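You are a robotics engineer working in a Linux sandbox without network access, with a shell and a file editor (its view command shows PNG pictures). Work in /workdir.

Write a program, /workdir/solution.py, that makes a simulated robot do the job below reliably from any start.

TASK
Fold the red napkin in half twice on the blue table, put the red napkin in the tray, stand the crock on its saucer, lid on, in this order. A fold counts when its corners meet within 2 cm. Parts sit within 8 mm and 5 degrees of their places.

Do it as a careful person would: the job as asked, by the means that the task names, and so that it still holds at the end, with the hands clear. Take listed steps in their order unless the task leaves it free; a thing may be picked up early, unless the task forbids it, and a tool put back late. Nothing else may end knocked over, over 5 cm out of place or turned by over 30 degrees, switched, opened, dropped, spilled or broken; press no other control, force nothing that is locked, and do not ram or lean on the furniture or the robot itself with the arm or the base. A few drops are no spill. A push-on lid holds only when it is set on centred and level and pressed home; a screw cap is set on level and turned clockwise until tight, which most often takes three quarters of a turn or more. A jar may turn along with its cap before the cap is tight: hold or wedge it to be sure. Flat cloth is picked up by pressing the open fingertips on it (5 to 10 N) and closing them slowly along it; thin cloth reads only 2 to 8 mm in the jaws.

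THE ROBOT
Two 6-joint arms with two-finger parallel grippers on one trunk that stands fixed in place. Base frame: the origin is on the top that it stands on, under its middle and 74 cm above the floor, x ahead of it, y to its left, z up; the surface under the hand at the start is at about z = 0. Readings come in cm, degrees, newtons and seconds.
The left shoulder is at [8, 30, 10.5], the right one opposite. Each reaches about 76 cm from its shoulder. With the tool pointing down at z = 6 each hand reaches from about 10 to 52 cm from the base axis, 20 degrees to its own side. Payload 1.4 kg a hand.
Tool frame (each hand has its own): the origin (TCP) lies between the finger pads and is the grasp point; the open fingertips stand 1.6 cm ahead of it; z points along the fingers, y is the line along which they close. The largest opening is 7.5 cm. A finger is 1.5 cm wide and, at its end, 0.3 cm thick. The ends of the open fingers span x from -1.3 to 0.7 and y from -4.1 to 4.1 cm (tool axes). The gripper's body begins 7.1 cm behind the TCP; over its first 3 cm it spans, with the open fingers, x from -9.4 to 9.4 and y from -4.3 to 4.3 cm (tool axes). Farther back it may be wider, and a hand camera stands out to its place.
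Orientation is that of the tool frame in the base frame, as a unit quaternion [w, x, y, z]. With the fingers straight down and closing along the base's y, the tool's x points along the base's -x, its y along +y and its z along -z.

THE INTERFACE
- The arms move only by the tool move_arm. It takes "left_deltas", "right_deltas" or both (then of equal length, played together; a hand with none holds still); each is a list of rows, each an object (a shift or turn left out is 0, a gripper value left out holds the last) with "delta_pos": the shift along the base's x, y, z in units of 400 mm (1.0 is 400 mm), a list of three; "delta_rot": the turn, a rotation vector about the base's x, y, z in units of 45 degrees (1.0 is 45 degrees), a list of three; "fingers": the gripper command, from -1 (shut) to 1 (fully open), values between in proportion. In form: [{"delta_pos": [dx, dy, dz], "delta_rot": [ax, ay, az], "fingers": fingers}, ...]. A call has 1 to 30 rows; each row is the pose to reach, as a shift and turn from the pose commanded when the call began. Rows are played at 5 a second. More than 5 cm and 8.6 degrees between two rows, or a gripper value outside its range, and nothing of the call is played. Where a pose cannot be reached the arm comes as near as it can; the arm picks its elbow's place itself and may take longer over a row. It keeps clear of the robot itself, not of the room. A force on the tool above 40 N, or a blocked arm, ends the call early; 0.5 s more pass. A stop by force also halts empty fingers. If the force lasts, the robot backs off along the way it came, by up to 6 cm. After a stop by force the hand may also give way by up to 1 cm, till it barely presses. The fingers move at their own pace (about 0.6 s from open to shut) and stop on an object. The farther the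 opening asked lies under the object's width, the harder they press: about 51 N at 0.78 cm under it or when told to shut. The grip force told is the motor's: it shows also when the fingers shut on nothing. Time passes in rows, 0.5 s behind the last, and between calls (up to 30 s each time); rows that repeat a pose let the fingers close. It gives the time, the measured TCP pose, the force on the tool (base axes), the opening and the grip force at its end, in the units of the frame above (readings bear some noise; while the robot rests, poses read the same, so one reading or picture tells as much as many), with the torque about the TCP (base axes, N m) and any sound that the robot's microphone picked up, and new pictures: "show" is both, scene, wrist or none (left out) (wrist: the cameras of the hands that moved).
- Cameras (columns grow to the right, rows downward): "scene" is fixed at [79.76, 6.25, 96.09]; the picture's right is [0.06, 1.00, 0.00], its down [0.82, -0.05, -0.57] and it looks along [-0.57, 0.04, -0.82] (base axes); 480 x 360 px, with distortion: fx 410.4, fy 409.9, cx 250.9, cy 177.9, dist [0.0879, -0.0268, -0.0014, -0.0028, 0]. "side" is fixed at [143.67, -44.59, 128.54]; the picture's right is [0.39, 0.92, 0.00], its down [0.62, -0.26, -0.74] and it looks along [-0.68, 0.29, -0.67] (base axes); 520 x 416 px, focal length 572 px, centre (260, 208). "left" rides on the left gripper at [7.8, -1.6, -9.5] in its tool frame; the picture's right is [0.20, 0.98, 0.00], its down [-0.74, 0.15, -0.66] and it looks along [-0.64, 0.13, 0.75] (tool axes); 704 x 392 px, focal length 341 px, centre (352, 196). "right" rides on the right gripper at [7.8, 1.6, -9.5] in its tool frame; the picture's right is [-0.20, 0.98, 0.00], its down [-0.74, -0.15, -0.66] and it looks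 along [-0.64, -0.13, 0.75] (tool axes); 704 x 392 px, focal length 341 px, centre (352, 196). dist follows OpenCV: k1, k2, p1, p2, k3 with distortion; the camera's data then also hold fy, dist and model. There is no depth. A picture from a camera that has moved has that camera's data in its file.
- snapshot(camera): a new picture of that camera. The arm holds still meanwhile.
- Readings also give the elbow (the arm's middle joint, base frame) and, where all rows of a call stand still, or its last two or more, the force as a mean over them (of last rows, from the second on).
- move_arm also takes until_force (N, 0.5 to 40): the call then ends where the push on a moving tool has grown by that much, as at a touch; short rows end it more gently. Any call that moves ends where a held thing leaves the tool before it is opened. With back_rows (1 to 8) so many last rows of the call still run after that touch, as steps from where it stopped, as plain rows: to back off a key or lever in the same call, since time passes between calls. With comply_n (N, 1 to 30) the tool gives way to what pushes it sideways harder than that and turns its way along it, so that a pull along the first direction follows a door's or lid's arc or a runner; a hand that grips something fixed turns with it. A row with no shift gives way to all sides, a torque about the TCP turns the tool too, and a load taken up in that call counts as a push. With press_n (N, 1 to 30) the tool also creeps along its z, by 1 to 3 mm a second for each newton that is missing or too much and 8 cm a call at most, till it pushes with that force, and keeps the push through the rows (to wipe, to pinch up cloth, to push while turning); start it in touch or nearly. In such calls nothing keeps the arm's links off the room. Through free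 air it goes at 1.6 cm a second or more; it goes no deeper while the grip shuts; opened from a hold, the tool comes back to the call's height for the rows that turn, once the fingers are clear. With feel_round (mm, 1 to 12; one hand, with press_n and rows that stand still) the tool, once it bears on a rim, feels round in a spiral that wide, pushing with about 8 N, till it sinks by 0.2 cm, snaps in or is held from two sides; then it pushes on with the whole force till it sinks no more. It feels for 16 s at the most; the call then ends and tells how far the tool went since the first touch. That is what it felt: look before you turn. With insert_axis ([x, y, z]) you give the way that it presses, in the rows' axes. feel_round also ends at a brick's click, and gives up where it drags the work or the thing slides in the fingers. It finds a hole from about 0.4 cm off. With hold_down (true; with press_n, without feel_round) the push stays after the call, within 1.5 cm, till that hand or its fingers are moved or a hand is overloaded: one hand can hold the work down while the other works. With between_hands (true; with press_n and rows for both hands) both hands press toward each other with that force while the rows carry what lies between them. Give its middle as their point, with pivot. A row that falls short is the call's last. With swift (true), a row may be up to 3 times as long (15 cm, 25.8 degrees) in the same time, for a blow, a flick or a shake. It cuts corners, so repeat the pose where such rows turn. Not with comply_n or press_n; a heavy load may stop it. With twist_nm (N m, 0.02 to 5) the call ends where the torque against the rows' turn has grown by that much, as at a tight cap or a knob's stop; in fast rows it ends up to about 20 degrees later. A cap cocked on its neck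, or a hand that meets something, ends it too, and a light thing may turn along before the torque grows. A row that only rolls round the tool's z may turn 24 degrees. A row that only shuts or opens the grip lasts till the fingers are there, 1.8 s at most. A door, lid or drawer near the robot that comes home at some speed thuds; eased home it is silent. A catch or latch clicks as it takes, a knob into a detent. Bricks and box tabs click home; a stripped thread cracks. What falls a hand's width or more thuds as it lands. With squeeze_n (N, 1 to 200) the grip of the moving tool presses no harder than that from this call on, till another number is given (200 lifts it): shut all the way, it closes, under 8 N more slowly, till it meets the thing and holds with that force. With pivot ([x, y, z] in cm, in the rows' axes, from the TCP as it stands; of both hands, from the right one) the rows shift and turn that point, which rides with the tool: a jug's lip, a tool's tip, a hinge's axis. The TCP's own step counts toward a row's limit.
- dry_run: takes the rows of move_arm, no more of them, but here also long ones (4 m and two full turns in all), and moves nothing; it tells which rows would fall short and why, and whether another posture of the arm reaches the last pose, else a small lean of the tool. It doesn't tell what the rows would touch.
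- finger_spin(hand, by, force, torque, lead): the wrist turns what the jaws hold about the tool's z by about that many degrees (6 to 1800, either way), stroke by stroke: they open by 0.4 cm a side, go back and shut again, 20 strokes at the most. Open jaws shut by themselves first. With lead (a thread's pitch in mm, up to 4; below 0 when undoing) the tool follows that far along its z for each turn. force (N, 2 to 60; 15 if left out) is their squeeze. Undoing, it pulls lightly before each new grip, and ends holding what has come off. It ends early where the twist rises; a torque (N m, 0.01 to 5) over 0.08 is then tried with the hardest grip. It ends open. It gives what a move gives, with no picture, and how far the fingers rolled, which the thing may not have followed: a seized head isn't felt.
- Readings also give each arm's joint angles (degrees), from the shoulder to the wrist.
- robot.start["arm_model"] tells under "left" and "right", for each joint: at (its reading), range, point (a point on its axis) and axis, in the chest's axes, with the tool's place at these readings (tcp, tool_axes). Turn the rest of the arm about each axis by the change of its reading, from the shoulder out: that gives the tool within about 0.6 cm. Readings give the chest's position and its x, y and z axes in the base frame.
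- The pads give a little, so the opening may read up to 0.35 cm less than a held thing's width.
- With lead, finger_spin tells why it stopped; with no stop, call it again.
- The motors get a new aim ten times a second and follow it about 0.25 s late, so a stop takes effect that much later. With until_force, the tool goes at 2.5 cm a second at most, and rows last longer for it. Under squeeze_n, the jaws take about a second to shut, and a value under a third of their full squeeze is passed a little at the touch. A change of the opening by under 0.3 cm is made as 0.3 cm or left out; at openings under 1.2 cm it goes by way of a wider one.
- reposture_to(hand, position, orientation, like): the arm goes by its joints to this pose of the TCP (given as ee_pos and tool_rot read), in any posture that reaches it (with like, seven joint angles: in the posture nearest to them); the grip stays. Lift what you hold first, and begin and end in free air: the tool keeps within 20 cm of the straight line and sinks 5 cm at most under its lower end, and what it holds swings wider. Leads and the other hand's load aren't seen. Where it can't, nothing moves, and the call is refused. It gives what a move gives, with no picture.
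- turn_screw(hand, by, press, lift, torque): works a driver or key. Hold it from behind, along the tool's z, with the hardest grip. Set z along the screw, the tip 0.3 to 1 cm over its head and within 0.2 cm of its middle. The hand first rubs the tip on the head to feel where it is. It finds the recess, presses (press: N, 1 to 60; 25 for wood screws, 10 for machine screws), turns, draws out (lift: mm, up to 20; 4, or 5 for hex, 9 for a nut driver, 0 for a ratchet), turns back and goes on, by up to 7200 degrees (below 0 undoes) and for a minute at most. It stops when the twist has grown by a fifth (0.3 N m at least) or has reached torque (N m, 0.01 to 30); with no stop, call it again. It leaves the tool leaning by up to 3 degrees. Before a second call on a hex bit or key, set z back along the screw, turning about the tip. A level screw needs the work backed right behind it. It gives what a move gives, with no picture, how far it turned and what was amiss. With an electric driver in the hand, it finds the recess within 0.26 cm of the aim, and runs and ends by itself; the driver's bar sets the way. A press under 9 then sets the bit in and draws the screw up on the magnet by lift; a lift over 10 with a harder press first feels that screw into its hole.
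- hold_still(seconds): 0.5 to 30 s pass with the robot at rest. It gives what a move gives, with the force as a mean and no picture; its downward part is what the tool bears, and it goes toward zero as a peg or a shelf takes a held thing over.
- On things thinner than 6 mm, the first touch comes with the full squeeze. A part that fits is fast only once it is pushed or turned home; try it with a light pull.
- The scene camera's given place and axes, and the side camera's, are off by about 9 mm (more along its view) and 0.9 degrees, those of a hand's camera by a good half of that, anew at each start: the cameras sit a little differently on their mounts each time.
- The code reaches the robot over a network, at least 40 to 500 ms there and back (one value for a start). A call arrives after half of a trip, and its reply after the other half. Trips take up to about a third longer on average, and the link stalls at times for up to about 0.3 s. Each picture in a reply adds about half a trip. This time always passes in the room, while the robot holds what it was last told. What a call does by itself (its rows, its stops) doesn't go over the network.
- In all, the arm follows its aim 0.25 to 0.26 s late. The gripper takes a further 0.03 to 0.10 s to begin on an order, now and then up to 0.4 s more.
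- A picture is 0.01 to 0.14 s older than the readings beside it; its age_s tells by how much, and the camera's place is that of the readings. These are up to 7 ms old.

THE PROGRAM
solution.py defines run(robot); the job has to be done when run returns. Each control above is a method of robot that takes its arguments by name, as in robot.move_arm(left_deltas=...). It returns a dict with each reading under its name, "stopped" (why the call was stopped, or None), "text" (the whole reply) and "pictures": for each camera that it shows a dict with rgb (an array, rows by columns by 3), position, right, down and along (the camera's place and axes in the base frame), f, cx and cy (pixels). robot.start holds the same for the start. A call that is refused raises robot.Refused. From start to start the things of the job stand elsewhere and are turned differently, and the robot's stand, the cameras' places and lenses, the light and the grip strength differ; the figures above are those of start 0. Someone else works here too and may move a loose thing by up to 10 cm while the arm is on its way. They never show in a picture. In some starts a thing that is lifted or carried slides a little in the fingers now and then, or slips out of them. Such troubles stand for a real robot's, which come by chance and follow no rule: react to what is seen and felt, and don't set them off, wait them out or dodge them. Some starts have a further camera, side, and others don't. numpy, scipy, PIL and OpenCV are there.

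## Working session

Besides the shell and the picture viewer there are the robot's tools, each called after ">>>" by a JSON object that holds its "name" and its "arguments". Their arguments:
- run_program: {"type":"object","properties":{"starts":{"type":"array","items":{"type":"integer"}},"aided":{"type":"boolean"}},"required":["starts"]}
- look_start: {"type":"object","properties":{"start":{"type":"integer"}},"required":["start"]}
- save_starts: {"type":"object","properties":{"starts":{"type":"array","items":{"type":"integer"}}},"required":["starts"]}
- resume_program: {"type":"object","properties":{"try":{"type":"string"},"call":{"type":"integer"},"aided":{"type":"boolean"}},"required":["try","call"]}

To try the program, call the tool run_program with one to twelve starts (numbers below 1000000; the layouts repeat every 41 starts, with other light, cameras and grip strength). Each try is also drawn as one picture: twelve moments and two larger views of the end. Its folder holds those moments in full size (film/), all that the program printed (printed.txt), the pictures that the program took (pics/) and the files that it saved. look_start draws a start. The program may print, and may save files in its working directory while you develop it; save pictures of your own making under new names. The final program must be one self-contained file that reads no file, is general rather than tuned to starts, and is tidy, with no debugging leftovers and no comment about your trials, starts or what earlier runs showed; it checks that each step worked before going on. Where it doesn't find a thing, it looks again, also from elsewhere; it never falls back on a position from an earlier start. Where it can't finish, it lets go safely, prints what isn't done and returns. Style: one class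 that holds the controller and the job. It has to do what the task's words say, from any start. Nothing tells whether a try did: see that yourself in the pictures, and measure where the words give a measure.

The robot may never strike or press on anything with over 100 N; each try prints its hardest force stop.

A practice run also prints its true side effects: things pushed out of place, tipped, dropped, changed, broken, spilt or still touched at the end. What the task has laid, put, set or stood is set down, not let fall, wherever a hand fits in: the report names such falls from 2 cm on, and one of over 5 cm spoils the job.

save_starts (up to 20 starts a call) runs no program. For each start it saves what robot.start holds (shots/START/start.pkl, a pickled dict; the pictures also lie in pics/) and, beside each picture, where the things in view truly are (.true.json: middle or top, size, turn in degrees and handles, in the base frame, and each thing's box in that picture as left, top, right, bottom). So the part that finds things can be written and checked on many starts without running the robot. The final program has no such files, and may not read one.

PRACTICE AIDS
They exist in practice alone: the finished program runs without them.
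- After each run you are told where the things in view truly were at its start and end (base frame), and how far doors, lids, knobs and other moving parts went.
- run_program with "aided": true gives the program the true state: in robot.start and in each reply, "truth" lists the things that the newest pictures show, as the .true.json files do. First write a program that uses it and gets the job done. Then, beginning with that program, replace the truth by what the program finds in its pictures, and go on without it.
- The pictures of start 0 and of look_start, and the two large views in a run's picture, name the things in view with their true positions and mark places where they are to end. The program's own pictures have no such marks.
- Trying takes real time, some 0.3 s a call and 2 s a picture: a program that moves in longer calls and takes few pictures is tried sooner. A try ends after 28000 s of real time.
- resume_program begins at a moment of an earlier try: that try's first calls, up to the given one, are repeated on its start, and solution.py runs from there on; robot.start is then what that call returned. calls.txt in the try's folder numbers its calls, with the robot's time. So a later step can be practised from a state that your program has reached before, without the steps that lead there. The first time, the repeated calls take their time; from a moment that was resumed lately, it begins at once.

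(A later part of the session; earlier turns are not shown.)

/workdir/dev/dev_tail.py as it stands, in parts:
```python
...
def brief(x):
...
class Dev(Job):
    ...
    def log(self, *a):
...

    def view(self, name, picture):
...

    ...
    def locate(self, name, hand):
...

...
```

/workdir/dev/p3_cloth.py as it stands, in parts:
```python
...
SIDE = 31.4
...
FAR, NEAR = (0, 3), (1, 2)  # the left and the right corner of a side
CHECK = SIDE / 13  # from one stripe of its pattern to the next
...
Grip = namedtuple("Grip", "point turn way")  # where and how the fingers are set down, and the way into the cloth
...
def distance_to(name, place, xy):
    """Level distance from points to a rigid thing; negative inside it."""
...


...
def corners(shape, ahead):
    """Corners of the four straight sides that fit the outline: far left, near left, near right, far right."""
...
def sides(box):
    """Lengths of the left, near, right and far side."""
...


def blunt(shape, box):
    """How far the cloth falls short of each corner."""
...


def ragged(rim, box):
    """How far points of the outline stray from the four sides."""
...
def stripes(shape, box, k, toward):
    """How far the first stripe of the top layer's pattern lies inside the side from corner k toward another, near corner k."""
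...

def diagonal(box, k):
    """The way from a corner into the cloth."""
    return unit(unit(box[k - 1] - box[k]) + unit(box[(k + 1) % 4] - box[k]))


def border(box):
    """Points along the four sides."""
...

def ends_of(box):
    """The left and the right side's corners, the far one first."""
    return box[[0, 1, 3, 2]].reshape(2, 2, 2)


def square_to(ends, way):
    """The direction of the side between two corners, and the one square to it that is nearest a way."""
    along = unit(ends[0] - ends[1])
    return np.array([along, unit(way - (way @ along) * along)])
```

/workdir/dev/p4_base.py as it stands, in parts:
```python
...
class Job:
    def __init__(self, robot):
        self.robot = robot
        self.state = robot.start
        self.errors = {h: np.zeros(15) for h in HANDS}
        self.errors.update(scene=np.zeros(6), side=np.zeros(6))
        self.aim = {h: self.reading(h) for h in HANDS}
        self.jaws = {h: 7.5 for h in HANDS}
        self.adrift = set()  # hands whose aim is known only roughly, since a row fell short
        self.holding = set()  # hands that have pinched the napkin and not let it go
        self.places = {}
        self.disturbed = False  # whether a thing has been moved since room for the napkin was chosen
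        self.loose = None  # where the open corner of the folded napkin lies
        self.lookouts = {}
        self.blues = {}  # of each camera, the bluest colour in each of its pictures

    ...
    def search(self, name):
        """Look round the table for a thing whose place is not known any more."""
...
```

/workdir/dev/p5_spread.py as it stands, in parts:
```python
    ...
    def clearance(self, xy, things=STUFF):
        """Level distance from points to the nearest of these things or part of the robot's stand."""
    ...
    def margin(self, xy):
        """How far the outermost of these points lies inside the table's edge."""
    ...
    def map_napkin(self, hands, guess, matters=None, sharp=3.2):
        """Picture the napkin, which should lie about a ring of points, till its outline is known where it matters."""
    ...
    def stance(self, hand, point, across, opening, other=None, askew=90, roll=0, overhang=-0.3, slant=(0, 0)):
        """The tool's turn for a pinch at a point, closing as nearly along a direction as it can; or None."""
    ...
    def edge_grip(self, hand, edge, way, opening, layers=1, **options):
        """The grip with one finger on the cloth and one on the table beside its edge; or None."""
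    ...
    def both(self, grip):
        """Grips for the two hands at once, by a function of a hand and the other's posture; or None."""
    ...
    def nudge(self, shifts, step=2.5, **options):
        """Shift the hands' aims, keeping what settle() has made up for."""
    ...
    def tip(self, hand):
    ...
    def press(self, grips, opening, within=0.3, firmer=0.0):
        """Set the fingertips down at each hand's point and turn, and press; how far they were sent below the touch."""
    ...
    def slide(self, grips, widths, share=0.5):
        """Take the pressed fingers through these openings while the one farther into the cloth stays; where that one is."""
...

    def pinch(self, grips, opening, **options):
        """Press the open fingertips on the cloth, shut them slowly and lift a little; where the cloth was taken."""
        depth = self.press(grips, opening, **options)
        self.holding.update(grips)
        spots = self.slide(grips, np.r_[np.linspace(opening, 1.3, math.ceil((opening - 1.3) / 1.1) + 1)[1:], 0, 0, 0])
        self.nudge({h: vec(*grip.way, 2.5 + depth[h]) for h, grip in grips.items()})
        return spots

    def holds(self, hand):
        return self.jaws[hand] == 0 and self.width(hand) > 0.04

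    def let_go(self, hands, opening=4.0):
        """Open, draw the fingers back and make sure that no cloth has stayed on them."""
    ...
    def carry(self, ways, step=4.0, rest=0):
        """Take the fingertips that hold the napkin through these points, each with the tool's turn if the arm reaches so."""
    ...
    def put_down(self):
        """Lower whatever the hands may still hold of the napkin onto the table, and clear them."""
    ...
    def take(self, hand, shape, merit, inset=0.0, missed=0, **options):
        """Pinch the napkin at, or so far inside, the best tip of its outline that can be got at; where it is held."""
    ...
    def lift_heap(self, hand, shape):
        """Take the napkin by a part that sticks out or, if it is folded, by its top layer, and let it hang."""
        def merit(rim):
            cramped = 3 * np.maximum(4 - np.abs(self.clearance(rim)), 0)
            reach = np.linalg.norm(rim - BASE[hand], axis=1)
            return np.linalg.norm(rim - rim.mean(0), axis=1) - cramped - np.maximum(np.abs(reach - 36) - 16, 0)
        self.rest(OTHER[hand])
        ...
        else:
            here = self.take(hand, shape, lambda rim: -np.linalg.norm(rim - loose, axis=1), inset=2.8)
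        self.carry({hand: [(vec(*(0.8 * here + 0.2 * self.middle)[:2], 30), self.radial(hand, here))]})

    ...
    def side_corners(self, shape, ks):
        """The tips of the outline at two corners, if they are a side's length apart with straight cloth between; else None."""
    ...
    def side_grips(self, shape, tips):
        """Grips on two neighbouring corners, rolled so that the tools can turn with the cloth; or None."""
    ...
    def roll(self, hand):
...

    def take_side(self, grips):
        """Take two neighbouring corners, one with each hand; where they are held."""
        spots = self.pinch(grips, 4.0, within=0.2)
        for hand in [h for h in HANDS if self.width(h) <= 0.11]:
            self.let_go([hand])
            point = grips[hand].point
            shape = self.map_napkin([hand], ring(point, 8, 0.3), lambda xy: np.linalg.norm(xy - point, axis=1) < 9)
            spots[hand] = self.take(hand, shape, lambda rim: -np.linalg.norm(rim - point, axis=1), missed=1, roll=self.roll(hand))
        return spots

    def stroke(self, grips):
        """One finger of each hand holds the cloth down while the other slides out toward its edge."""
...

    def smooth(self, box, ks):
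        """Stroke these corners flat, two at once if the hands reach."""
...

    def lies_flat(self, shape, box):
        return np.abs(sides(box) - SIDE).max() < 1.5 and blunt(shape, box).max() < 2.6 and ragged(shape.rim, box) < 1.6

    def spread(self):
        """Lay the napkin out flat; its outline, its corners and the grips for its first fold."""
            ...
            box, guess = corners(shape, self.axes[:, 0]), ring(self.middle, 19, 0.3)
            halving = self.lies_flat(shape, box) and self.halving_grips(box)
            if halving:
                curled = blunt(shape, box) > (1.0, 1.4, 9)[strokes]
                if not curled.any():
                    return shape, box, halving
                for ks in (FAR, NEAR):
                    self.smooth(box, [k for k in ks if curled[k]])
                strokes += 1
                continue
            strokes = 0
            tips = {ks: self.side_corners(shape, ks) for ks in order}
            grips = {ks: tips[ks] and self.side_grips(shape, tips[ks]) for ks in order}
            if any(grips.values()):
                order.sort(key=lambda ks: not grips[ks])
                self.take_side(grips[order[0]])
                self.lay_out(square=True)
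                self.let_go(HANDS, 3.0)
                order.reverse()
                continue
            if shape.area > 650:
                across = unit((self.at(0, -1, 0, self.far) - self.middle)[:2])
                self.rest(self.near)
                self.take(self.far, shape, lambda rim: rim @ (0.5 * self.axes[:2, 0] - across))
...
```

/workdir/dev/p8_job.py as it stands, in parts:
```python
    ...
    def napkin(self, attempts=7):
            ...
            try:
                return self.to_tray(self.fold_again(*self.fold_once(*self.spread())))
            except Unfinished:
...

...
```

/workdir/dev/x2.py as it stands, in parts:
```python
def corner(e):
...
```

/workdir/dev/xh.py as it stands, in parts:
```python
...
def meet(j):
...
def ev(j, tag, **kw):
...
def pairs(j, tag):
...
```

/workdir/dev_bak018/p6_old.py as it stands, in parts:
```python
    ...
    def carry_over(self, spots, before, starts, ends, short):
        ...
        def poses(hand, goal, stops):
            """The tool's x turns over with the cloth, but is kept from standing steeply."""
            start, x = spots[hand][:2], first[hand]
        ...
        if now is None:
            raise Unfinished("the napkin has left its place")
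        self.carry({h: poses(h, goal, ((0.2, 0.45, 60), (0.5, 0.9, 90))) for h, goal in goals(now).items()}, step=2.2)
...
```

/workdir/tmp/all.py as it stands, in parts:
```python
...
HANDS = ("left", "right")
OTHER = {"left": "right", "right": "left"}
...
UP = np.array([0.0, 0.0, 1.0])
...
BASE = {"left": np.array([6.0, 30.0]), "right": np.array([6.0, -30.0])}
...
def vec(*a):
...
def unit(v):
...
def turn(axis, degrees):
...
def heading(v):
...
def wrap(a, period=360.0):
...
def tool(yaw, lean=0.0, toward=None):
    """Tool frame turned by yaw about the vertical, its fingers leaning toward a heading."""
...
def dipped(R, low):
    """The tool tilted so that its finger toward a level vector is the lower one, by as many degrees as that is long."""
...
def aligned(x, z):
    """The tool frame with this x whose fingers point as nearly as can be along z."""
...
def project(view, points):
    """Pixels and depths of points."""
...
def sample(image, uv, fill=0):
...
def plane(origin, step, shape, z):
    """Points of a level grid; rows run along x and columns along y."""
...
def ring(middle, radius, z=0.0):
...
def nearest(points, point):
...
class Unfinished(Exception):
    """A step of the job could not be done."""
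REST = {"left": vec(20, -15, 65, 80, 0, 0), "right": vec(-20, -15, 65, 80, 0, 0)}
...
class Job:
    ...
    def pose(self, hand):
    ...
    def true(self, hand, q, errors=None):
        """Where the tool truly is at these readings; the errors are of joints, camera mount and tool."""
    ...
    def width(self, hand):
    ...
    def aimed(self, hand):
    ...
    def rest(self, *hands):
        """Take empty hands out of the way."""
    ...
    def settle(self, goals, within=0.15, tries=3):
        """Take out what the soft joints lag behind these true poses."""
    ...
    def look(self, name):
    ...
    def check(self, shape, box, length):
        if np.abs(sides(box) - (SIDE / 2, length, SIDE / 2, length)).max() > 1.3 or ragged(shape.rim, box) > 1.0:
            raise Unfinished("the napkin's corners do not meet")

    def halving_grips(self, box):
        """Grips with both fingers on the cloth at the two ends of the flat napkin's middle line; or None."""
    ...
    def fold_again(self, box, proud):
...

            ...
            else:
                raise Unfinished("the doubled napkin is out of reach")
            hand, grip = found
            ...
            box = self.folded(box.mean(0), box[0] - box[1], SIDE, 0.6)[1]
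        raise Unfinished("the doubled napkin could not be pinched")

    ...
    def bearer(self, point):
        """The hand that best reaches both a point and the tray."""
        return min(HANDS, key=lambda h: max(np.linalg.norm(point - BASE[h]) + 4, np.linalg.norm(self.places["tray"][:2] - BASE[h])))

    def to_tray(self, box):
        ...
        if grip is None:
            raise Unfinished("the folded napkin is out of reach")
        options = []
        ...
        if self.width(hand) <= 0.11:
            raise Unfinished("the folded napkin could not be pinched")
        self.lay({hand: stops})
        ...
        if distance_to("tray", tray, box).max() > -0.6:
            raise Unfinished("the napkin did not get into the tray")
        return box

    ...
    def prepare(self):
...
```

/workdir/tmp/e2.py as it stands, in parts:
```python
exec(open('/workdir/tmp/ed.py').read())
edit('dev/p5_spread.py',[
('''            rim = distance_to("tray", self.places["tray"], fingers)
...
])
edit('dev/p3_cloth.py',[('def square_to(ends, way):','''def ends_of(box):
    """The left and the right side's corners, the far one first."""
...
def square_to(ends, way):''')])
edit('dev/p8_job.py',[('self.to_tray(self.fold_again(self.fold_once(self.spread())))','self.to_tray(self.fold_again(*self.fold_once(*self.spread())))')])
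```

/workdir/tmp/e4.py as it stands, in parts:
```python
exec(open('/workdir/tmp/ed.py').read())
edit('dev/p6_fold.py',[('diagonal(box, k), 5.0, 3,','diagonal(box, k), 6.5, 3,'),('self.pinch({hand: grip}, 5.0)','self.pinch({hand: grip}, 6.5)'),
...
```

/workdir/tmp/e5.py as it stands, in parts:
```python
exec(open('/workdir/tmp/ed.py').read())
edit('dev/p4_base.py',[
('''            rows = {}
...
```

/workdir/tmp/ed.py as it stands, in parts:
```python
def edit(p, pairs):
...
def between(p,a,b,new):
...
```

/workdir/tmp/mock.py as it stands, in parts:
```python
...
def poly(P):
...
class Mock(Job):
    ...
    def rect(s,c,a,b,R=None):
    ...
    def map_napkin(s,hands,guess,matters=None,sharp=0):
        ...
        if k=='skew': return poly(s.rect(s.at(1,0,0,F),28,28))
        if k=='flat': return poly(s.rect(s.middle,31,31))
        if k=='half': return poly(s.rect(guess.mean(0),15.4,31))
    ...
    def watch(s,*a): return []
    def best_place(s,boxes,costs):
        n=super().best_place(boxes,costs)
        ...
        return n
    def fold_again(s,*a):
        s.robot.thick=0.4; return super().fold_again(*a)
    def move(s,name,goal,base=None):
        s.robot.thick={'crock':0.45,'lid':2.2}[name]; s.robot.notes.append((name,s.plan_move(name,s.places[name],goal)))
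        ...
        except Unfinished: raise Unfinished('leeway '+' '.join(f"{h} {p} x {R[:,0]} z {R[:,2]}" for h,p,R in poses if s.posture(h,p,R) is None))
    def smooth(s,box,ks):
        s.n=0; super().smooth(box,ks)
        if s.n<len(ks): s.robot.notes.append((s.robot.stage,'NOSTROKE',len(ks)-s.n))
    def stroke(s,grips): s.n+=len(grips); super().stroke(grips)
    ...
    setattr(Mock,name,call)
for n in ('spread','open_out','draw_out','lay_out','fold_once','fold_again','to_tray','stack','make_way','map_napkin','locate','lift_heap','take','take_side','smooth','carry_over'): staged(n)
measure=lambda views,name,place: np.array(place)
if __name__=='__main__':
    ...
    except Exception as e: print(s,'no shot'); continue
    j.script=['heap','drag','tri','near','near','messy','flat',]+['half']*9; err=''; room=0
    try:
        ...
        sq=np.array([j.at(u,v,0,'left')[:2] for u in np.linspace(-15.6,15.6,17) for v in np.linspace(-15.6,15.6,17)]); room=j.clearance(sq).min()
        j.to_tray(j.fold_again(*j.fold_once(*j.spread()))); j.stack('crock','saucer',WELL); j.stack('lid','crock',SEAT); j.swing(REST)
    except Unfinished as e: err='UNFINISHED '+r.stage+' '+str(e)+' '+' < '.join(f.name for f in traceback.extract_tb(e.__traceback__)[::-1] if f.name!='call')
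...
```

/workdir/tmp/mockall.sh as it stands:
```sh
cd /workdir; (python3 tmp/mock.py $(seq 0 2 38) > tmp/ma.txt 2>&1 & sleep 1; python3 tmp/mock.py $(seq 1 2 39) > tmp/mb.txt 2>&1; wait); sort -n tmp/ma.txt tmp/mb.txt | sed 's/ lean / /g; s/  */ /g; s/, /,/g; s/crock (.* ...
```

View /workdir/tmp/m.png

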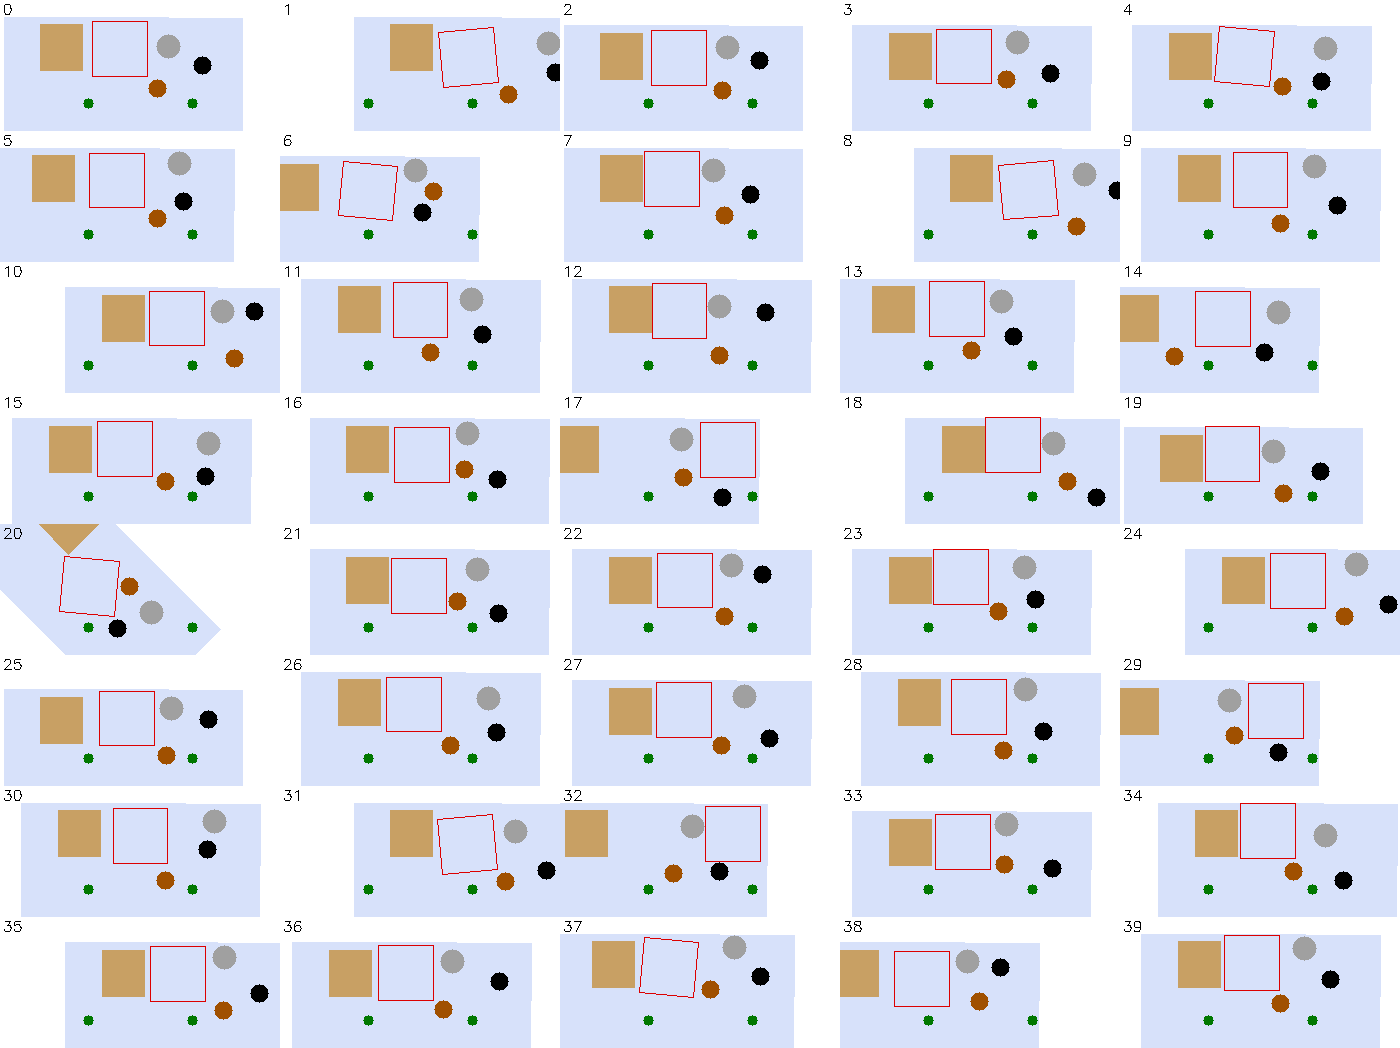

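```bash
cd /workdir; cp -r dev dev_bak025; sed -n '/def lies_flat/,$p' dev_bak018/p5_spread.py; sed -n '/def let_go/,/def carry/p' dev_bak017/p5_spread.py; cat tmp/ed.py; sed -n 120,176p dev/dev_tail.py; cat dev/build.sh
```

```text
    def let_go(self, hands, opening=4.0):
        """Open, draw the fingers back and make sure that no cloth has stayed on them."""
        low = {h: self.pose(h) for h in hands}
        ways = {h: [(p - 4 * R[:, 2] + z * UP, R) for z in (0, 5)] for h, (p, R) in low.items()}
        self.holding.difference_update(hands)
        for attempt in range(4):
            self.hold({h: opening for h in hands})
            self.glide({h: [self.within_reach(h, *pose) for pose in ways[h]] for h in hands}, step=3.0)
            self.hold({h: 0 for h in hands})
            hands = [h for h in hands if self.holds(h)]
            if not hands:
                return
            self.glide({h: [(low[h][0] + UP, low[h][1])] for h in hands}, step=3.0)
            opening = (1.5, 7.5, 4.0, 4.0)[attempt]
        raise Unfinished("the napkin clings to a finger")

    def carry(self, ways, step=4.0, rest=0):
def edit(p, pairs):
    p='/workdir/'+p; s=open(p).read()
    for a,b in pairs:
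        assert s.count(a)==1,(p,a,s.count(a))
        s=s.replace(a,b)
    open(p,'w').write(s)
def between(p,a,b,new):
    p='/workdir/'+p; s=open(p).read(); i=s.index(a); k=s.index(b,i) if b else len(s)
    open(p,'w').write(s[:i]+new+s[k:])
        self.log("locate", name, hand, p, *(["err", p[:2] - t["centre"][:2], "foot", t["foot_top_z"], "tilt", t["tilt"]] if t else []))
        return view

    def watch(self, *a):
        moved = super().watch(*a)
        if moved:
            self.log("WATCH", {n: self.places[n] for n in moved})
        return moved

    def set_down(self, name, hand, *a):
        self.look(hand)
        super().set_down(name, hand, *a)
        self.say(hand, "down")
        t = self.truth.get(NAMES[name])
        if t:
            self.log("down", t["centre"], t["foot_top_z"], t["tilt"])


def traced(name):
    inner = getattr(Dev, name)

    def call(self, *a, **kw):
        self.log(">", name, *map(brief, a))
        self.depth += 1
        try:
            r = inner(self, *a, **kw)
        except Unfinished as e:
            self.log("X", name, e)
            raise
        finally:
            self.depth -= 1
        if r is not None:
            self.log("<", name, brief(r))
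        return r
    setattr(Dev, name, call)


for _n in ("spread", "open_out", "draw_out", "lay_out", "take_side", "drawn", "smooth", "fold_once", "fold_again", "to_tray", "put_down", "stack", "move", "make_way", "lay", "park"):
    if hasattr(Dev, _n):
        traced(_n)


def offs(j, h):
    if "red napkin" not in j.truth:
        return ""
    d = np.linalg.norm(np.array(j.truth["red napkin"]["own_corners"]) - j.tip(h), axis=1)
    return f"corner {d.argmin()} at {d.min():.1f}"


def run(robot):
    job = Dev(robot)
    try:
        experiment(job)
    except Exception:
        job.log(traceback.format_exc())
        print("EXC")
    job.log("real", round(time.time() - job.t0))
#!/bin/bash
# build.sh [experiment file]: without an argument the final program
cd /workdir/dev
if [ -z "$1" ]; then cat p[0-9]*.py main.py > ../solution.py; else cat p[0-9]*.py dev_tail.py res.py xh.py "$1" > ../solution.py; fi
python3 -m py_compile ../solution.py && date
cd /tmp && python3 -c "import sys; sys.path.insert(0,'/workdir'); import solution; print('import ok')"
```

```bash
cd /workdir; cat > dev/p6_fold.py <<'E'

    # ------------------------------------------------------------ folding

    TILT, EDGE, KIND, GRIP = 30, 6.0, "edge", 5.0

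    def release(self, hands):
        self.let_go(hands, 3.0)

    def carry_over(self, hands, way, goals):
        """Carry the pinched side over in an arc and let it go; goals() tells where the fingertips are to end by now."""
        def poses(hand, goal, stops):
            """The tool's x turns over with the cloth, but is kept from standing steeply."""
            start, x = starts[hand], first[hand]
            half, level = np.linalg.norm(goal - start) / 2, np.sign(x @ axis) * abs(x[:2] @ way) ** 3 * axis
            return [(vec(*(start + s * (goal - start)), max(z * half, 2.3)),
                     aligned(turn(axis, slope) @ x + math.sin(math.radians(slope)) * level, turn(axis, tilt * s) @ -UP))
                    for s, z, slope in stops]
        axis, starts = np.cross(UP, vec(*way, 0)), {h: self.tip(h)[:2] for h in hands}
        first = {h: unit(self.pose(h)[1][:, 0] * (1, 1, 0)) for h in hands}
        tilt = 30 if len(hands) == 2 else self.TILT
        for stops in (((0.2, 0.45, 60), (0.5, 0.9, 90)), ((0.75, 0.52, 120), (0.9, 0.25, 155), (1, 0, 180))):
            ways = {h: poses(h, goal, stops) for h, goal in goals().items()}
            self.carry(ways, step=2.2)
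        turns = {h: self.true(h, self.aimed(h))[1] for h in hands}
        self.settle({h: (ways[h][-1][0] - 1.6 * R[:, 2], R) for h, R in turns.items()}, tries=2)
        self.release(hands)

    def folded(self, guess, height):
        """The outline of the folded napkin, and its corners in the order of those guessed."""
        shape = self.map_napkin(HANDS, ring(guess.mean(0), 0.4 * sides(guess).max() + 4, height), sharp=6.0)
        box = corners(shape, self.axes[:, 0])
        box = min((np.roll(box, k, 0)[::step] for k in range(4) for step in (1, -1)), key=lambda b: np.linalg.norm(b - guess))
        self.loose = box[0]
        return shape, box

    def check(self, shape, box, length, marks):
        """Make sure that the layers lie on each other; marks tells how the pattern runs at the top layer's corners."""
        short = [(pattern(shape, box, k) - mark + 0.6) % CHECK - 0.6 for k, mark in marks.items()]
        if np.abs(sides(box) - (SIDE / 2, length, SIDE / 2, length)).max() > 1.3 or ragged(shape.rim, box) > 1.0 \
                or np.linalg.norm(short, axis=1).max() > 1.5:
            raise Unfinished("the napkin's corners do not meet")

    def fold_once(self, square, grips):
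        """Carry the near corners of the flat napkin over to the far ones, which the pinch draws along a little."""
        def goals():
            after = self.look("scene")
            found = [drift(before, after, p) for p in square[list(FAR)]]
            fit, shift = max(found, key=lambda f: f[0])
            if fit > 0.8:
                ends.append(square[list(FAR)] + [s if f > 0.8 and np.linalg.norm(s - shift) < 2.2 else shift for f, s in found])
            if not ends:
                raise Unfinished("the napkin has left its place")
            return {h: ends[-1].mean(0) + (side * span / 2, -3.1) @ square_to(ends[-1], way) for h, side in zip(HANDS, (1, -1))}
        way, ends = unit(square[0] + square[3] - square[1] - square[2]), []
        self.rest(*HANDS)
        before = self.look("scene")
        self.take_side(grips)
        span = np.linalg.norm(self.tip("left") - self.tip("right"))
        self.carry_over(HANDS, way, goals)
        self.loose = ends[-1][0]
        return ends[-1][[0, 0, 1, 1]] - np.outer((0, 1, 1, 0), SIDE / 2 * square_to(ends[-1], way)[1])

    def awkward(self, hand, points):
        return np.maximum(0, np.abs(np.linalg.norm(np.reshape(points, (-1, 2)) - BASE[hand], axis=1) - 33) - 9).sum()

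    def bearer(self, point):
        """The hand that best reaches both a point and the tray."""
        return min(HANDS, key=lambda h: max(np.linalg.norm(point - BASE[h]) + 4, np.linalg.norm(self.places["tray"][:2] - BASE[h])))

    def second_fold(self, box, shifts):
        """The best way to fold the doubled napkin after one of these shifts: shift, hand, grip, and which corners go to which."""
        options = []
        for n, shift in enumerate(shifts):
            edge, middle = border(box + shift), box.mean(0) + shift
            passing = min(self.clearance(border(box + s * shift)).min() for s in (0.25, 0.5, 0.75, 1))
            if not shift.any() or passing > min(0.5, self.clearance(border(box)).min() - 1) and self.margin(edge) > 0:
                cost = 3 * max(0, 3.5 - self.clearance(edge).min()) + 0.1 * np.linalg.norm(shift) + 2 * shift.any()
                for ks in ((0, 1, 3, 2), (3, 2, 0, 1)):
                    ends = (box[list(ks)] + shift).reshape(2, 2, 2).mean(1)
                    onward = self.awkward(self.bearer(middle), middle) - 15 * unit(ends[0] - middle) @ unit(self.places["tray"][:2] - middle)
                    options += [(cost + onward + self.awkward(h, ends), n, h, ks) for h in HANDS]
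        for _, n, hand, ks in sorted(options)[:150]:
            start, end = (box[list(ks)] + shifts[n]).reshape(2, 2, 2)
            way, rested = square_to(start, end[0] - start[0])[1], REST[OTHER[hand]]
            grip = self.edge_grip(hand, start.mean(0), way, self.EDGE, 2, other=rested, askew=10)
            if grip and self.stance(hand, end.mean(0) - 4 * way, way, 3.0, rested, askew=10) is not None:
                return shifts[n], hand, grip, ks
        raise Unfinished("the doubled napkin is out of reach")

    def shove(self, box, shift):
        """Slide the folded napkin over the table with the fingertips; where its corners should be then."""
        point, across = box.mean(0) + 2.5 * unit(shift), unit(box[0] - box[3])
        for hand in sorted(HANDS, key=lambda h: np.linalg.norm(point - BASE[h])):
            R = self.stance(hand, point, across, 7.5, REST[OTHER[hand]], askew=30)
            if R is not None:
                self.rest(OTHER[hand])
                depth = self.press({hand: Grip(point, R, across)}, 7.5)[hand]
                self.nudge({hand: vec(*shift, 0)}, step=1.2)
                self.nudge({hand: (7 + depth) * UP})
                return box + shift
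        return box

    def square_up(self, box, marks):
        """Bring the doubled napkin to a good place for its second fold, stroke its corners flat and check them."""
        axes = square_to(box[[0, 3]], box[0] - box[1])
        shift = self.second_fold(box, [vec(aside, -ahead) @ axes for ahead in range(0, 17, 2) for aside in range(-8, 9, 2)])[0]
        box = self.folded(self.shove(box, shift) if shift.any() else box, 0.6)[1]
        self.smooth([(box[k], diagonal(box, k)) for k in FAR])
        shape, box = self.folded(box, 0.6)
        self.check(shape, box, SIDE, {0: marks[1], 3: marks[2]})
        return box

    def fold_again(self, box, marks):
        """Carry one end of the doubled napkin over to the other; its corners then, from the open one along that end."""
        _, hand, grip, ks = self.second_fold(box, [np.zeros(2)])
        start, end = box[list(ks)].reshape(2, 2, 2)
        self.rest(OTHER[hand])
        spot = self.pinch({hand: grip}, self.EDGE, within=0.15)[hand][:2]
        if self.width(hand) <= 0.11:
            raise Unfinished("the doubled napkin could not be pinched")
        way = square_to(start + end, grip.way)[1]
        goal = end[0] + (square_to(start, way) @ (spot - start[0]) * (1, -1) + (0.5, 0.4)) @ square_to(end, way)
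        self.carry_over([hand], way, lambda: {hand: goal})
        box = np.vstack([end, end[::-1] - SIDE / 2 * way])
        self.smooth([(end.mean(0) - 0.8 * way, -way)])
        self.smooth([(box[0], diagonal(box, 0))])
        shape, box = self.folded(box, 1.0)
        self.check(shape, box, SIDE / 2, {0: marks[ks[0]]})
        return box, marks[ks[0]]

    def to_tray(self, box, mark):
        """Take the quartered napkin by its last fold and draw it over the rim into the middle of the tray."""
        hand = self.bearer(box[2:].mean(0))
        self.rest(OTHER[hand])
        self.locate("tray", hand)
        tray = self.places["tray"]
        edge, inner = (box[2:].mean(0), square_to(box[2:], box[0] - box[3])[1]) if self.KIND == "edge" else (box[2], diagonal(box, 2))
        grip = self.edge_grip(hand, edge, inner, self.GRIP, 4, other=REST[OTHER[hand]], askew=20)
        if grip is None:
            raise Unfinished("the folded napkin is out of reach")
        spot = self.pinch({hand: grip}, self.GRIP, within=0.2)[hand][:2]
        if self.width(hand) <= 0.11:
            raise Unfinished("the folded napkin could not be pinched")
        R, lead = self.pose(hand)[1], np.linalg.norm(spot - box.mean(0))
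        way = max((turn(UP, tray[2] + 90 * k + 45 * (self.KIND != "edge"))[:2, 0] for k in range(4)),
                  key=lambda w: w @ (unit(tray[:2] - spot) - 0.5 * inner))
        end, spin = tray[:2] + (lead + 0.3) * way, turn(UP, heading(way) - heading(-inner))
        far = np.linalg.norm(end - spot)
        curve = bezier([spot, spot - far / 4 * inner, end - far / 2.5 * way, end], 9)
        left = np.r_[np.cumsum(np.linalg.norm(np.diff(curve, axis=0), axis=1)[::-1])[::-1], 0]
        stops = []
        for k in range(1, 9):
            ahead = unit(curve[min(k + 1, 8)] - curve[k - 1]) if k < 8 else way
            upright = tool(heading(R[:, 1]) - 90 + (heading(way) - heading(-inner)) * 0 + wrap(heading(way) - heading(-inner)) * min(1, k / 6))
            stops.append((vec(*curve[k], min(6.0, 2.9 + left[k] / 3)), turn(np.cross(UP, vec(*ahead, 0)), 30 * min(1, k / 3)) @ upright))
        self.carry({hand: stops}, step=2.0)
        self.release([hand])
        box = tray[:2] + (box - box.mean(0)) @ spin[:2, :2].T
        box = self.folded(box, 1.6)[1]
        edge, inner = (box[2:].mean(0), square_to(box[2:], box[0] - box[3])[1]) if self.KIND == "edge" else (box[2], diagonal(box, 2))
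        self.smooth([(edge + (7.3 if self.KIND == "edge" else 8.0) * inner, -inner)])
        self.smooth([(box[0], diagonal(box, 0))])
        shape, box = self.folded(box, 1.6)
        if distance_to("tray", tray, box).max() > -0.6:
            raise Unfinished("the napkin did not get into the tray")
        self.check(shape, box, SIDE / 2, {0: mark})
        return box

    def fold_and_store(self):
        shape, square, grips = self.spread()
        marks = [pattern(shape, square, k) for k in range(4)]
        box = self.square_up(self.fold_once(square, grips), marks)
        return self.to_tray(*self.fold_again(box, marks))
E
python3 - <<'E'
exec(open('/workdir/tmp/ed.py').read())
between('dev/p3_cloth.py','def diagonal(','def diagonal(','''def pattern(shape, box, k):
    """The same for both sides that meet at a corner."""
    return vec(stripes(shape, box, k, k ^ 1), stripes(shape, box, k, 3 - k))


def drift(before, after, point):
    """How well the pattern round a point is found again in a later picture, and how far it has shifted."""
    def patch(view, half):
        return sample(view["is"]["red"].astype(np.float32), project(view, plane(point - half, 0.1, (20 * half + 1,) * 2, 0.3))[0])
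    fit = cv2.matchTemplate(patch(after, 10), patch(before, 5), cv2.TM_CCOEFF_NORMED)
    return fit.max(), 0.1 * np.array(np.unravel_index(fit.argmax(), fit.shape)) - 5


def bezier(points, count):
    s = np.linspace(0, 1, count)[:, None]
    return sum(math.comb(3, k) * s ** k * (1 - s) ** (3 - k) * p for k, p in enumerate(points))


''')
between('dev/p3_cloth.py','def ends_of(','def square_to(','')
between('dev/p5_spread.py','    def pinch(','    def holds(','''    def pinch(self, grips, opening, share=0.5, **options):
        """Press the open fingertips on the cloth, shut them slowly and lift a little; where the cloth was taken."""
        depth = self.press(grips, opening, **options)
        self.holding.update(grips)
        widths = np.linspace(opening, 1.3, math.ceil((opening - 1.3) / (1.1 if share else 1.5)) + 1)[1:]
        spots = self.slide(grips, np.r_[widths, [0] * (3 if share else 1)], share)
        self.nudge({h: vec(*2 * share * grip.way, 2.5 + depth[h]) for h, grip in grips.items()})
        return spots

''')
between('dev/p5_spread.py','    def take_side(','    def stroke(','''    def take_side(self, grips):
        """Take two neighbouring corners, one with each hand."""
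        self.pinch(grips, 4.0, share=0)
        for hand in [h for h in HANDS if self.width(h) <= 0.11]:
            self.let_go([hand])
            point = grips[hand].point
            shape = self.map_napkin([hand], ring(point, 8, 0.3), lambda xy: np.linalg.norm(xy - point, axis=1) < 9)
            self.take(hand, shape, lambda rim: -np.linalg.norm(rim - point, axis=1), roll=self.roll(hand))

''')
between('dev/p5_spread.py','    def smooth(','    def lies_flat(','''    def smooth(self, ends):
        """Stroke the cloth flat toward these ends, each a point and the way into the cloth; two at once if the hands reach."""
        def grip(hand, end, inner, other):
            for angle in (0, 20, -20, 40, -40):
                way = turn(UP, angle)[:2, :2] @ inner
                R = self.stance(hand, end + 1.7 * inner + 0.5 * way, way, 6.0, other, askew=10, overhang=9)
                if R is not None and self.margin(end + 5 * way) > 0.8:
                    return Grip(end + 1.7 * inner + 3.5 * way, dipped(R, 1.8 * way), way)
            return None
        grips = len(ends) == 2 and self.both(lambda h, other: grip(h, *ends[HANDS.index(h)], other))
        if grips:
            return self.stroke(grips)
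        for end, inner in ends:
            for hand in sorted(HANDS, key=lambda h: abs(np.linalg.norm(end - BASE[h]) - 36)):
                found = grip(hand, end, inner, REST[OTHER[hand]])
                if found:
                    self.stroke({hand: found})
                    break

''')
edit('dev/p5_spread.py',[('''            halving = self.lies_flat(shape, box) and self.halving_grips(box)
            if halving:
                curled = blunt(shape, box) > (1.0, 1.4, 9)[strokes]
                if not curled.any():
                    return shape, box, halving
                for ks in (FAR, NEAR):
                    self.smooth(box, [k for k in ks if curled[k]])
                strokes += 1
                continue
            strokes = 0
            tips = {ks: self.side_corners(shape, ks) for ks in order}
            grips = {ks: tips[ks] and self.side_grips(shape, tips[ks]) for ks in order}
''','''            tips = {ks: self.side_corners(shape, ks) for ks in order}
            grips = {ks: tips[ks] and self.side_grips(shape, tips[ks]) for ks in order}
            if grips[NEAR] and self.lies_flat(shape, box):
                curled = blunt(shape, box) > (1.0, 1.4, 9)[strokes]
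                if not curled.any():
                    return shape, box, grips[NEAR]
                for ks in (FAR, NEAR):
                    self.smooth([(box[k], diagonal(box, k)) for k in ks if curled[k]])
                strokes += 1
                continue
            strokes = 0
''')])
edit('dev/p8_job.py',[('self.to_tray(self.fold_again(*self.fold_once(*self.spread())))','self.fold_and_store()')])
edit('dev/dev_tail.py',[('"drawn", "smooth", "fold_once",','"shove", "smooth", "fold_once", "square_up",')])
E
sed -n '/def spread/,$p' dev_bak018/p5_spread.py | head -5; grep -n "def spread" -A42 dev_bak018/p*.py | sed -n 1,50p | cut -d- -f3- | cut -c1-170
```

```text
    def spread(self):
        """Lay the napkin out flat; its corners then, and grips on the near two."""
        guess, order, strokes = ring(self.places["napkin"], 11, 0.3), [FAR, NEAR], 0
        for _ in range(16):
            shape = self.map_napkin(HANDS, guess)
dev_bak018/p5_spread.py:412:    def spread(self):
        """Lay the napkin out flat; its corners then, and grips on the near two."""
        guess, order, strokes = ring(self.places["napkin"], 11, 0.3), [FAR, NEAR], 0
        for _ in range(16):
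            shape = self.map_napkin(HANDS, guess)
            if self.disturbed:
                self.make_room()
                continue
            box, guess = corners(shape, self.axes[:, 0]), ring(self.middle, 19, 0.3)
            tips = {ks: self.side_corners(shape, ks) for ks in order}
            grips = {ks: tips[ks] and self.side_grips(shape, tips[ks]) for ks in order}
            if grips[NEAR] and self.lies_ready(shape, box):
                curled = blunt(shape, box) > vec(0.6, 1.2, 1.2, 0.6) + (0, 0.4, 9)[strokes]
                if not curled.any():
                    return box, grips[NEAR]
                for ks in (FAR, NEAR):
                    self.smooth(box, [k for k in ks if curled[k]])
                strokes += 1
                continue
            strokes = 0
            if any(grips.values()):
                order.sort(key=lambda ks: not grips[ks])
                self.take_side(grips[order[0]])
                self.lay_out(square=True)
                self.let_go(HANDS, 3.0)
                order.reverse()
                continue
            if shape.area > 650:
                across = unit((self.at(0, -1, 0, self.far) - self.middle)[:2])
                self.rest(self.near)
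                self.take(self.far, shape, lambda rim: rim @ (0.5 * self.axes[:2, 0] - across))
                self.take_next(shape, across)
            else:
                self.draw_out(shape)
            self.open_out()
            order = [FAR, NEAR]
        raise Unfinished("the napkin would not lie flat")
```

```bash
cd /workdir; python3 - <<'E'
exec(open('/workdir/tmp/ed.py').read())
edit('dev/p6_fold.py',[("        self.loose = box[0]\n","        self.loose = box[:1] if sides(guess).max() < 24 else box[list(FAR)]\n"),
("self.loose = ends[-1][0]","self.loose = ends[-1]"),
("(heading(way) - heading(-inner)) * 0 + ",""),])
edit('dev/p5_spread.py',[("here = self.take(hand, shape, lambda rim: -np.linalg.norm(rim - loose, axis=1), inset=2.8)","here = self.take(hand, shape, lambda rim: -np.linalg.norm(rim - nearest(loose, BASE[hand]), axis=1), inset=2.8)")])
edit('dev/p4_base.py',[("where the open corner of the folded napkin lies","where the open corners of the folded napkin lie")])
s=open('tmp/mock.py').read()
i=s.index("    def best_place("); k=s.index("    def fold_again(")
s=s[:i]+'''    def second_fold(s,box,shifts):
        r=super().second_fold(box,shifts); s.robot.notes.append(('f2',len(shifts),r[0].round().tolist(),r[1][0],r[3][0])); return r
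    def check(s,*a): pass
'''+s[k:]
s=s.replace("j.to_tray(j.fold_again(*j.fold_once(*j.spread())))","j.fold_and_store()").replace("measure=lambda","drift=lambda *a:(1,np.zeros(2))\nmeasure=lambda")
s=s.replace('''    def smooth(s,box,ks):
        s.n=0; super().smooth(box,ks)''','''    def smooth(s,ks):
        s.n=0; super().smooth(ks)''').replace("s.robot.notes.append((s.robot.stage,'NOSTROKE',len(ks)-s.n))","s.robot.notes.append(('NOSTROKE',np.round(ks[0][0]).tolist(),len(ks)-s.n))")
s=s.replace("if k=='flat': return poly(s.rect(s.middle,31,31))","if k=='flat': return poly(s.rect(s.middle,31.2,31.2))")
s=s.replace("    def fold_again(s,*a):\n        s.robot.thick=0.4; return super().fold_again(*a)\n","")
s=s.replace("'fold_again','to_tray'","'fold_again','square_up','to_tray'").replace("j.script=['heap'","j.KIND=os.environ.get('KIND','edge'); j.script=['heap'")
open('tmp/mock.py','w').write(s)
E
cat > dev/x17.py <<'E'


def experiment(j):
    k = int(os.getcwd().split("start")[-1]) // 41
    mapper, release, pinch, stroke = j.map_napkin, j.release, j.pinch, j.stroke

    def note(tag, **kw):
        j.look("scene")
        pairs(j, tag)
        ev(j, tag, **kw)

    def check(shape, box, length, marks):
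        short = np.array([(pattern(shape, box, c) - m + 0.6) % CHECK - 0.6 for c, m in marks.items()])
        try:
            Job.check(j, shape, box, length, marks)
            j.log("NEAT yes", meet(j), brief(short))
        except Unfinished:
            j.log("NEAT no", meet(j), brief(short))
        ev(j, "check", box=box, length=length, marks=marks, short=short)
        if meet(j)[0] > 3.2 or length < 20 and meet(j)[1] > 5:
            raise Unfinished("truly bad")

    def spy_map(*a, **kw):
        if j.state["time"] > LIMIT + 230 * j.folding:
            raise TimeoutError()
        return mapper(*a, **kw)

    def spy_release(hands):
        note("held", tips={h: j.tip(h) for h in hands}, z={h: j.pose(h)[1][:, 2] for h in hands})
        release(hands)
        note("released")

    def spy_stroke(grips):
        stroke(grips)
        if j.folding:
            note("stroked", grips={h: tuple(g) for h, g in grips.items()})

    def spy_pinch(grips, *a, **kw):
        r = pinch(grips, *a, **kw)
        if j.folding:
            if len(r) == 1:
                j.look(*r)
            note("pinched", spots=r, w={h: j.width(h) for h in r}, tips={h: j.tip(h) for h in r}, grips={h: tuple(g) for h, g in grips.items()})
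        return r
    j.check, j.map_napkin, j.release, j.pinch, j.stroke, j.folding = check, spy_map, spy_release, spy_pinch, spy_stroke, False
    j.prepare()
    while j.state["time"] < LIMIT:
        try:
            j.folding = False
            shape, square, grips = j.spread()
            j.folding = True
            k += 1
            j.KIND, j.GRIP = (("edge", 5.0), ("corner", 4.5), ("edge", 6.5))[k % 3]
            j.TILT = (30, 55)[k % 2]
            j.log("variant", j.KIND, j.GRIP, j.TILT)
            marks = [pattern(shape, square, c) for c in range(4)]
            ev(j, "flat", box=square, marks=marks, variant=(j.KIND, j.GRIP, j.TILT))
            guess = j.fold_once(square, grips)
            ev(j, "guess", box=guess)
            box = j.square_up(guess, marks)
            j.log("FOLD1", meet(j))
            box, mark = j.fold_again(box, marks)
            j.log("FOLD2", meet(j))
            ev(j, "fold2", box=box)
            box = j.to_tray(box, mark)
            j.log("TRAY", meet(j), j.truth["red napkin"]["centre"], j.truth["tray"]["centre"])
            ev(j, "tray", box=box)
            j.places["napkin"] = vec(*box.mean(0), 0)
        except TimeoutError:
            break
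        except Exception as e:
            j.log(repr(e) if isinstance(e, Unfinished) else traceback.format_exc()[-500:])
            try:
                j.put_down()
                j.search("napkin")
            except Unfinished as e:
                j.log("AGAIN", repr(e))
    j.put_down()


LIMIT = 420
E
python3 tmp/undef.py 2>&1 | tail -5; bash tmp/mockall.sh
```

```text
attrs set()
unused ['__getattr__']
 ~~~~~~~~~~~^^
 ~~~~~~~~^^^
 ~~~~~~~~~~~~^^^^^^^^^^^^^^^^^^^^^^^^^^^^^^^^^^^^^^^^^^^^^^^
 j.fold_and_store(); j.stack('crock','saucer',WELL); j.stack('lid','crock',SEAT); j.swing(REST)
 r=inner(s,*a,**k); s.robot.stage=old; return r
 r=inner(s,*a,**k); s.robot.stage=old; return r
 r=inner(s,*a,**k); s.robot.stage=old; return r
 self.open_out()
 shape,square,grips = self.spread()
 span = self.lay_out()
 span = self.stretch(sum(raised.values()) / 2,turns(90),span + 2) + 0.3
 span=36 if s.script[0]=='tri' else 29
 ~~~~~~~~~~~~~^^
 ~~~~~~~~~~~~~~~~^^
 File "/workdir/tmp/all.py",line 1238,in lay_out
 File "/workdir/tmp/all.py",line 1303,in open_out
 File "/workdir/tmp/all.py",line 1392,in spread
 File "/workdir/tmp/all.py",line 1564,in fold_and_store
 File "/workdir/tmp/mock.py",line 112,in <module>
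 File "/workdir/tmp/mock.py",line 71,in stretch
 File "/workdir/tmp/mock.py",line 98,in call
 File "/workdir/tmp/mock.py",line 98,in call
 File "/workdir/tmp/mock.py",line 98,in call
0 [37.5 11.5] 0 l room 3.7 t 347 cpu 5 spread2 [1,1]; carry_2 [17,27]; f2 81 [-12.0,2.0] l 0; f2 1 [0.0,0.0] l 0; carry_1 [22]; to_tra1 [27]; 
IndexError: list index out of range
Traceback (most recent call last):
1 [ 32.5 -27.5] 5 r room 3.6 t 338 cpu 6 open_out self left; spread2 [1,1]; carry_2 [34,15]; f2 81 [0.0,0.0] r 0; f2 1 [0.0,0.0] r 0; carry_1 [30]; to_tra1 [21]; 
2 [32. 12.5] 0 l room 4.2 t 348 cpu 5 spread2 [12,1]; take_side self left; carry_2 [22,23]; f2 81 [-8.0,-0.0] l 0; f2 1 [0.0,0.0] l 0; carry_1 [22]; to_tra1 [29]; 
3 [33. 9.5] 0 l room 2.9 t 348 cpu 5 spread2 [1,1]; carry_2 [19,22]; f2 81 [-12.0,0.0] l 0; f2 1 [0.0,0.0] l 0; carry_1 [19]; to_tra1 [30]; 
4 [33. 9.] -5 l room 1.8 t 348 cpu 5 spread2 [1,1]; carry_2 [15,22]; f2 81 [-8.0,-1.0] l 0; f2 1 [0.0,0.0] l 0; carry_1 [20]; to_tra1 [30]; 
5 [37. 13.5] 0 l room 4.1 t 336 cpu 5 spread2 [1,1]; carry_2 [16,28]; f2 81 [-8.0,4.0] l 0; f2 1 [0.0,0.0] l 0; carry_1 [24]; to_tra1 [24]; 
6 [31. 30.] -5 l room 3.5 t 358 cpu 10 lid (left,-1,15,-40,-40); spread2 [1,5]; spread self right; carry_2 [15,31]; f2 81 [0.0,0.0] l 0; f2 1 [0.0,0.0] l 0; carry_1 [30]; to_tra1 [19]; 
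7 [38. 16.5] 0 l room 0.9 t 344 cpu 5 spread2 [1,1]; carry_2 [18,32]; f2 81 [-10.0,-0.0] l 3; f2 1 [0.0,0.0] l 3; carry_1 [30]; to_tra1 [29]; 
8 [ 31.5 -27.5] 5 r room 3.6 t 344 cpu 6 lay_out self left; spread2 [1,1]; carry_2 [33,15]; f2 81 [0.0,0.0] r 0; f2 1 [0.0,0.0] r 0; carry_1 [30]; to_tra1 [21]; 
9 [37.5 0. ] 0 l room 4.0 t 350 cpu 5 spread2 [1,1]; carry_2 [20,20]; f2 81 [-16.0,-6.0] r 0; f2 1 [0.0,0.0] r 0; carry_1 [30]; to_tra1 [30]; 
10 [ 33. -21.] 0 r room 3.4 t 331 cpu 5 spread2 [4,9]; carry_2 [31,13]; f2 81 [0.0,0.0] r 0; f2 1 [0.0,0.0] r 0; carry_1 [30]; to_tra1 [20]; 
11 [38. 0.] 0 l room 3.5 t 339 cpu 5 spread2 [1,1]; carry_2 [20,20]; f2 81 [-16.0,-4.0] r 0; f2 1 [0.0,0.0] r 0; carry_1 [31]; to_tra1 [30]; 
12 [37.5 12. ] 0 l room 0.1 t 355 cpu 5 spread NOGRIP; spread2 [1,1]; carry_2 [17,27]; f2 81 [-16.0,-0.0] l 3; f2 1 [0.0,0.0] l 3; carry_1 [30]; to_tra1 [30]; 
13 [38.5 13.5] 0 l room 2.8 t 342 cpu 5 spread2 [1,1]; carry_2 [16,30]; f2 81 [-10.0,4.0] l 0; f2 1 [0.0,0.0] l 0; carry_1 [25]; to_tra1 [24]; 
14 [32.5 21.5] 0 l room 3.8 t 361 cpu 7 lid (left,-1,0,0,0); spread2 [6,1]; carry_2 [13,33]; f2 81 [0.0,0.0] l 0; f2 1 [0.0,0.0] l 0; carry_1 [26]; to_tra1 [20]; 
15 [33.5 9. ] 0 l room 2.9 t 351 cpu 5 spread2 [1,1]; carry_2 [19,22]; f2 81 [-12.0,-0.0] l 0; f2 1 [0.0,0.0] l 0; carry_1 [19]; to_tra1 [30]; 
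16 [30. -1.] 0 r room 3.2 t 344 cpu 4 spread2 [1,1]; carry_2 [22,22]; f2 81 [-12.0,-0.0] r 0; f2 1 [0.0,0.0] r 0; carry_1 [31]; to_tra1 [30]; 
17 [ 32.5 -15.5] 0 r room 3.9 t 419 cpu 8 
18 [ 35.5 -18.5] 0 r room 0.6 t 346 cpu 4 spread2 [1,1]; spread NOGRIP; carry_2 [30,17]; f2 81 [0.0,0.0] r 3; f2 1 [0.0,0.0] r 3; carry_1 [25]; to_tra1 [16]; 
20 [29.5 29. ] -5 l room 1.6 t 353 cpu 7 lay_out gap 2.5; lay_out self right; open_out self right; spread2 [1,1]; take_side self right; spread gap 3.0; carry_2 [16,9]; f2 81 [-2.0,2.0] l 0; f2 1 [0.0,0.0] l 0; carry_1 [30]; to_tra1 [43]; 
22 [33. 9.] 0 l room 3.3 t 350 cpu 4 spread2 [1,1]; carry_2 [19,22]; f2 81 [-12.0,0.0] l 0; f2 1 [0.0,0.0] l 0; carry_1 [19]; to_tra1 [30]; 
24 [ 32.5 -21.5] 0 r room 3.9 t 334 cpu 5 spread2 [1,6]; carry_2 [30,13]; f2 81 [0.0,0.0] r 0; f2 1 [0.0,0.0] r 0; carry_1 [30]; to_tra1 [20]; 
26 [37. 3.5] 0 l room 3.8 t 351 cpu 4 spread2 [1,1]; carry_2 [19,21]; f2 81 [-14.0,-8.0] r 0; f2 1 [0.0,0.0] r 0; carry_1 [30]; to_tra1 [30]; 
28 [35.5 1. ] 0 l room 4.0 t 351 cpu 4 spread2 [1,1]; carry_2 [20,20]; f2 81 [-16.0,-6.0] r 0; f2 1 [0.0,0.0] r 0; carry_1 [31]; to_tra1 [30]; 
30 [36.5 0. ] 0 l room 4.0 t 348 cpu 4 spread2 [1,1]; carry_2 [20,20]; f2 81 [-16.0,-6.0] r 0; f2 1 [0.0,0.0] r 0; carry_1 [30]; to_tra1 [30]; 
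32 [ 38. -18.5] 0 r room 0.5 t 278 cpu 4 UNFINISHED to_tray the folded napkin is out of reach to_tray < fold_and_store < <module> spread2 [1,1]; carry_2 [25,17]; f2 81 [-12.0,-4.0] r 0; f2 1 [0.0,0.0] r 0; carry_1 [30];
34 [39.5 -4.5] 0 r room 1.9 t 341 cpu 4 spread2 [1,1]; carry_2 [23,18]; f2 81 [-14.0,-2.0] r 0; f2 1 [0.0,0.0] r 0; carry_1 [30]; to_tra1 [30]; 
36 [33.5 8.5] 0 l room 2.7 t 350 cpu 4 spread2 [1,1]; carry_2 [19,22]; f2 81 [-12.0,-0.0] l 0; f2 1 [0.0,0.0] l 0; carry_1 [18]; to_tra1 [30]; 
38 [30. 33.5] 0 l room 3.6 t 336 cpu 7 spread2 [1,10]; carry_2 [14,43]; f2 81 [0.0,0.0] l 0; f2 1 [0.0,0.0] l 0; carry_1 [30]; to_tra1 [20]; 
```

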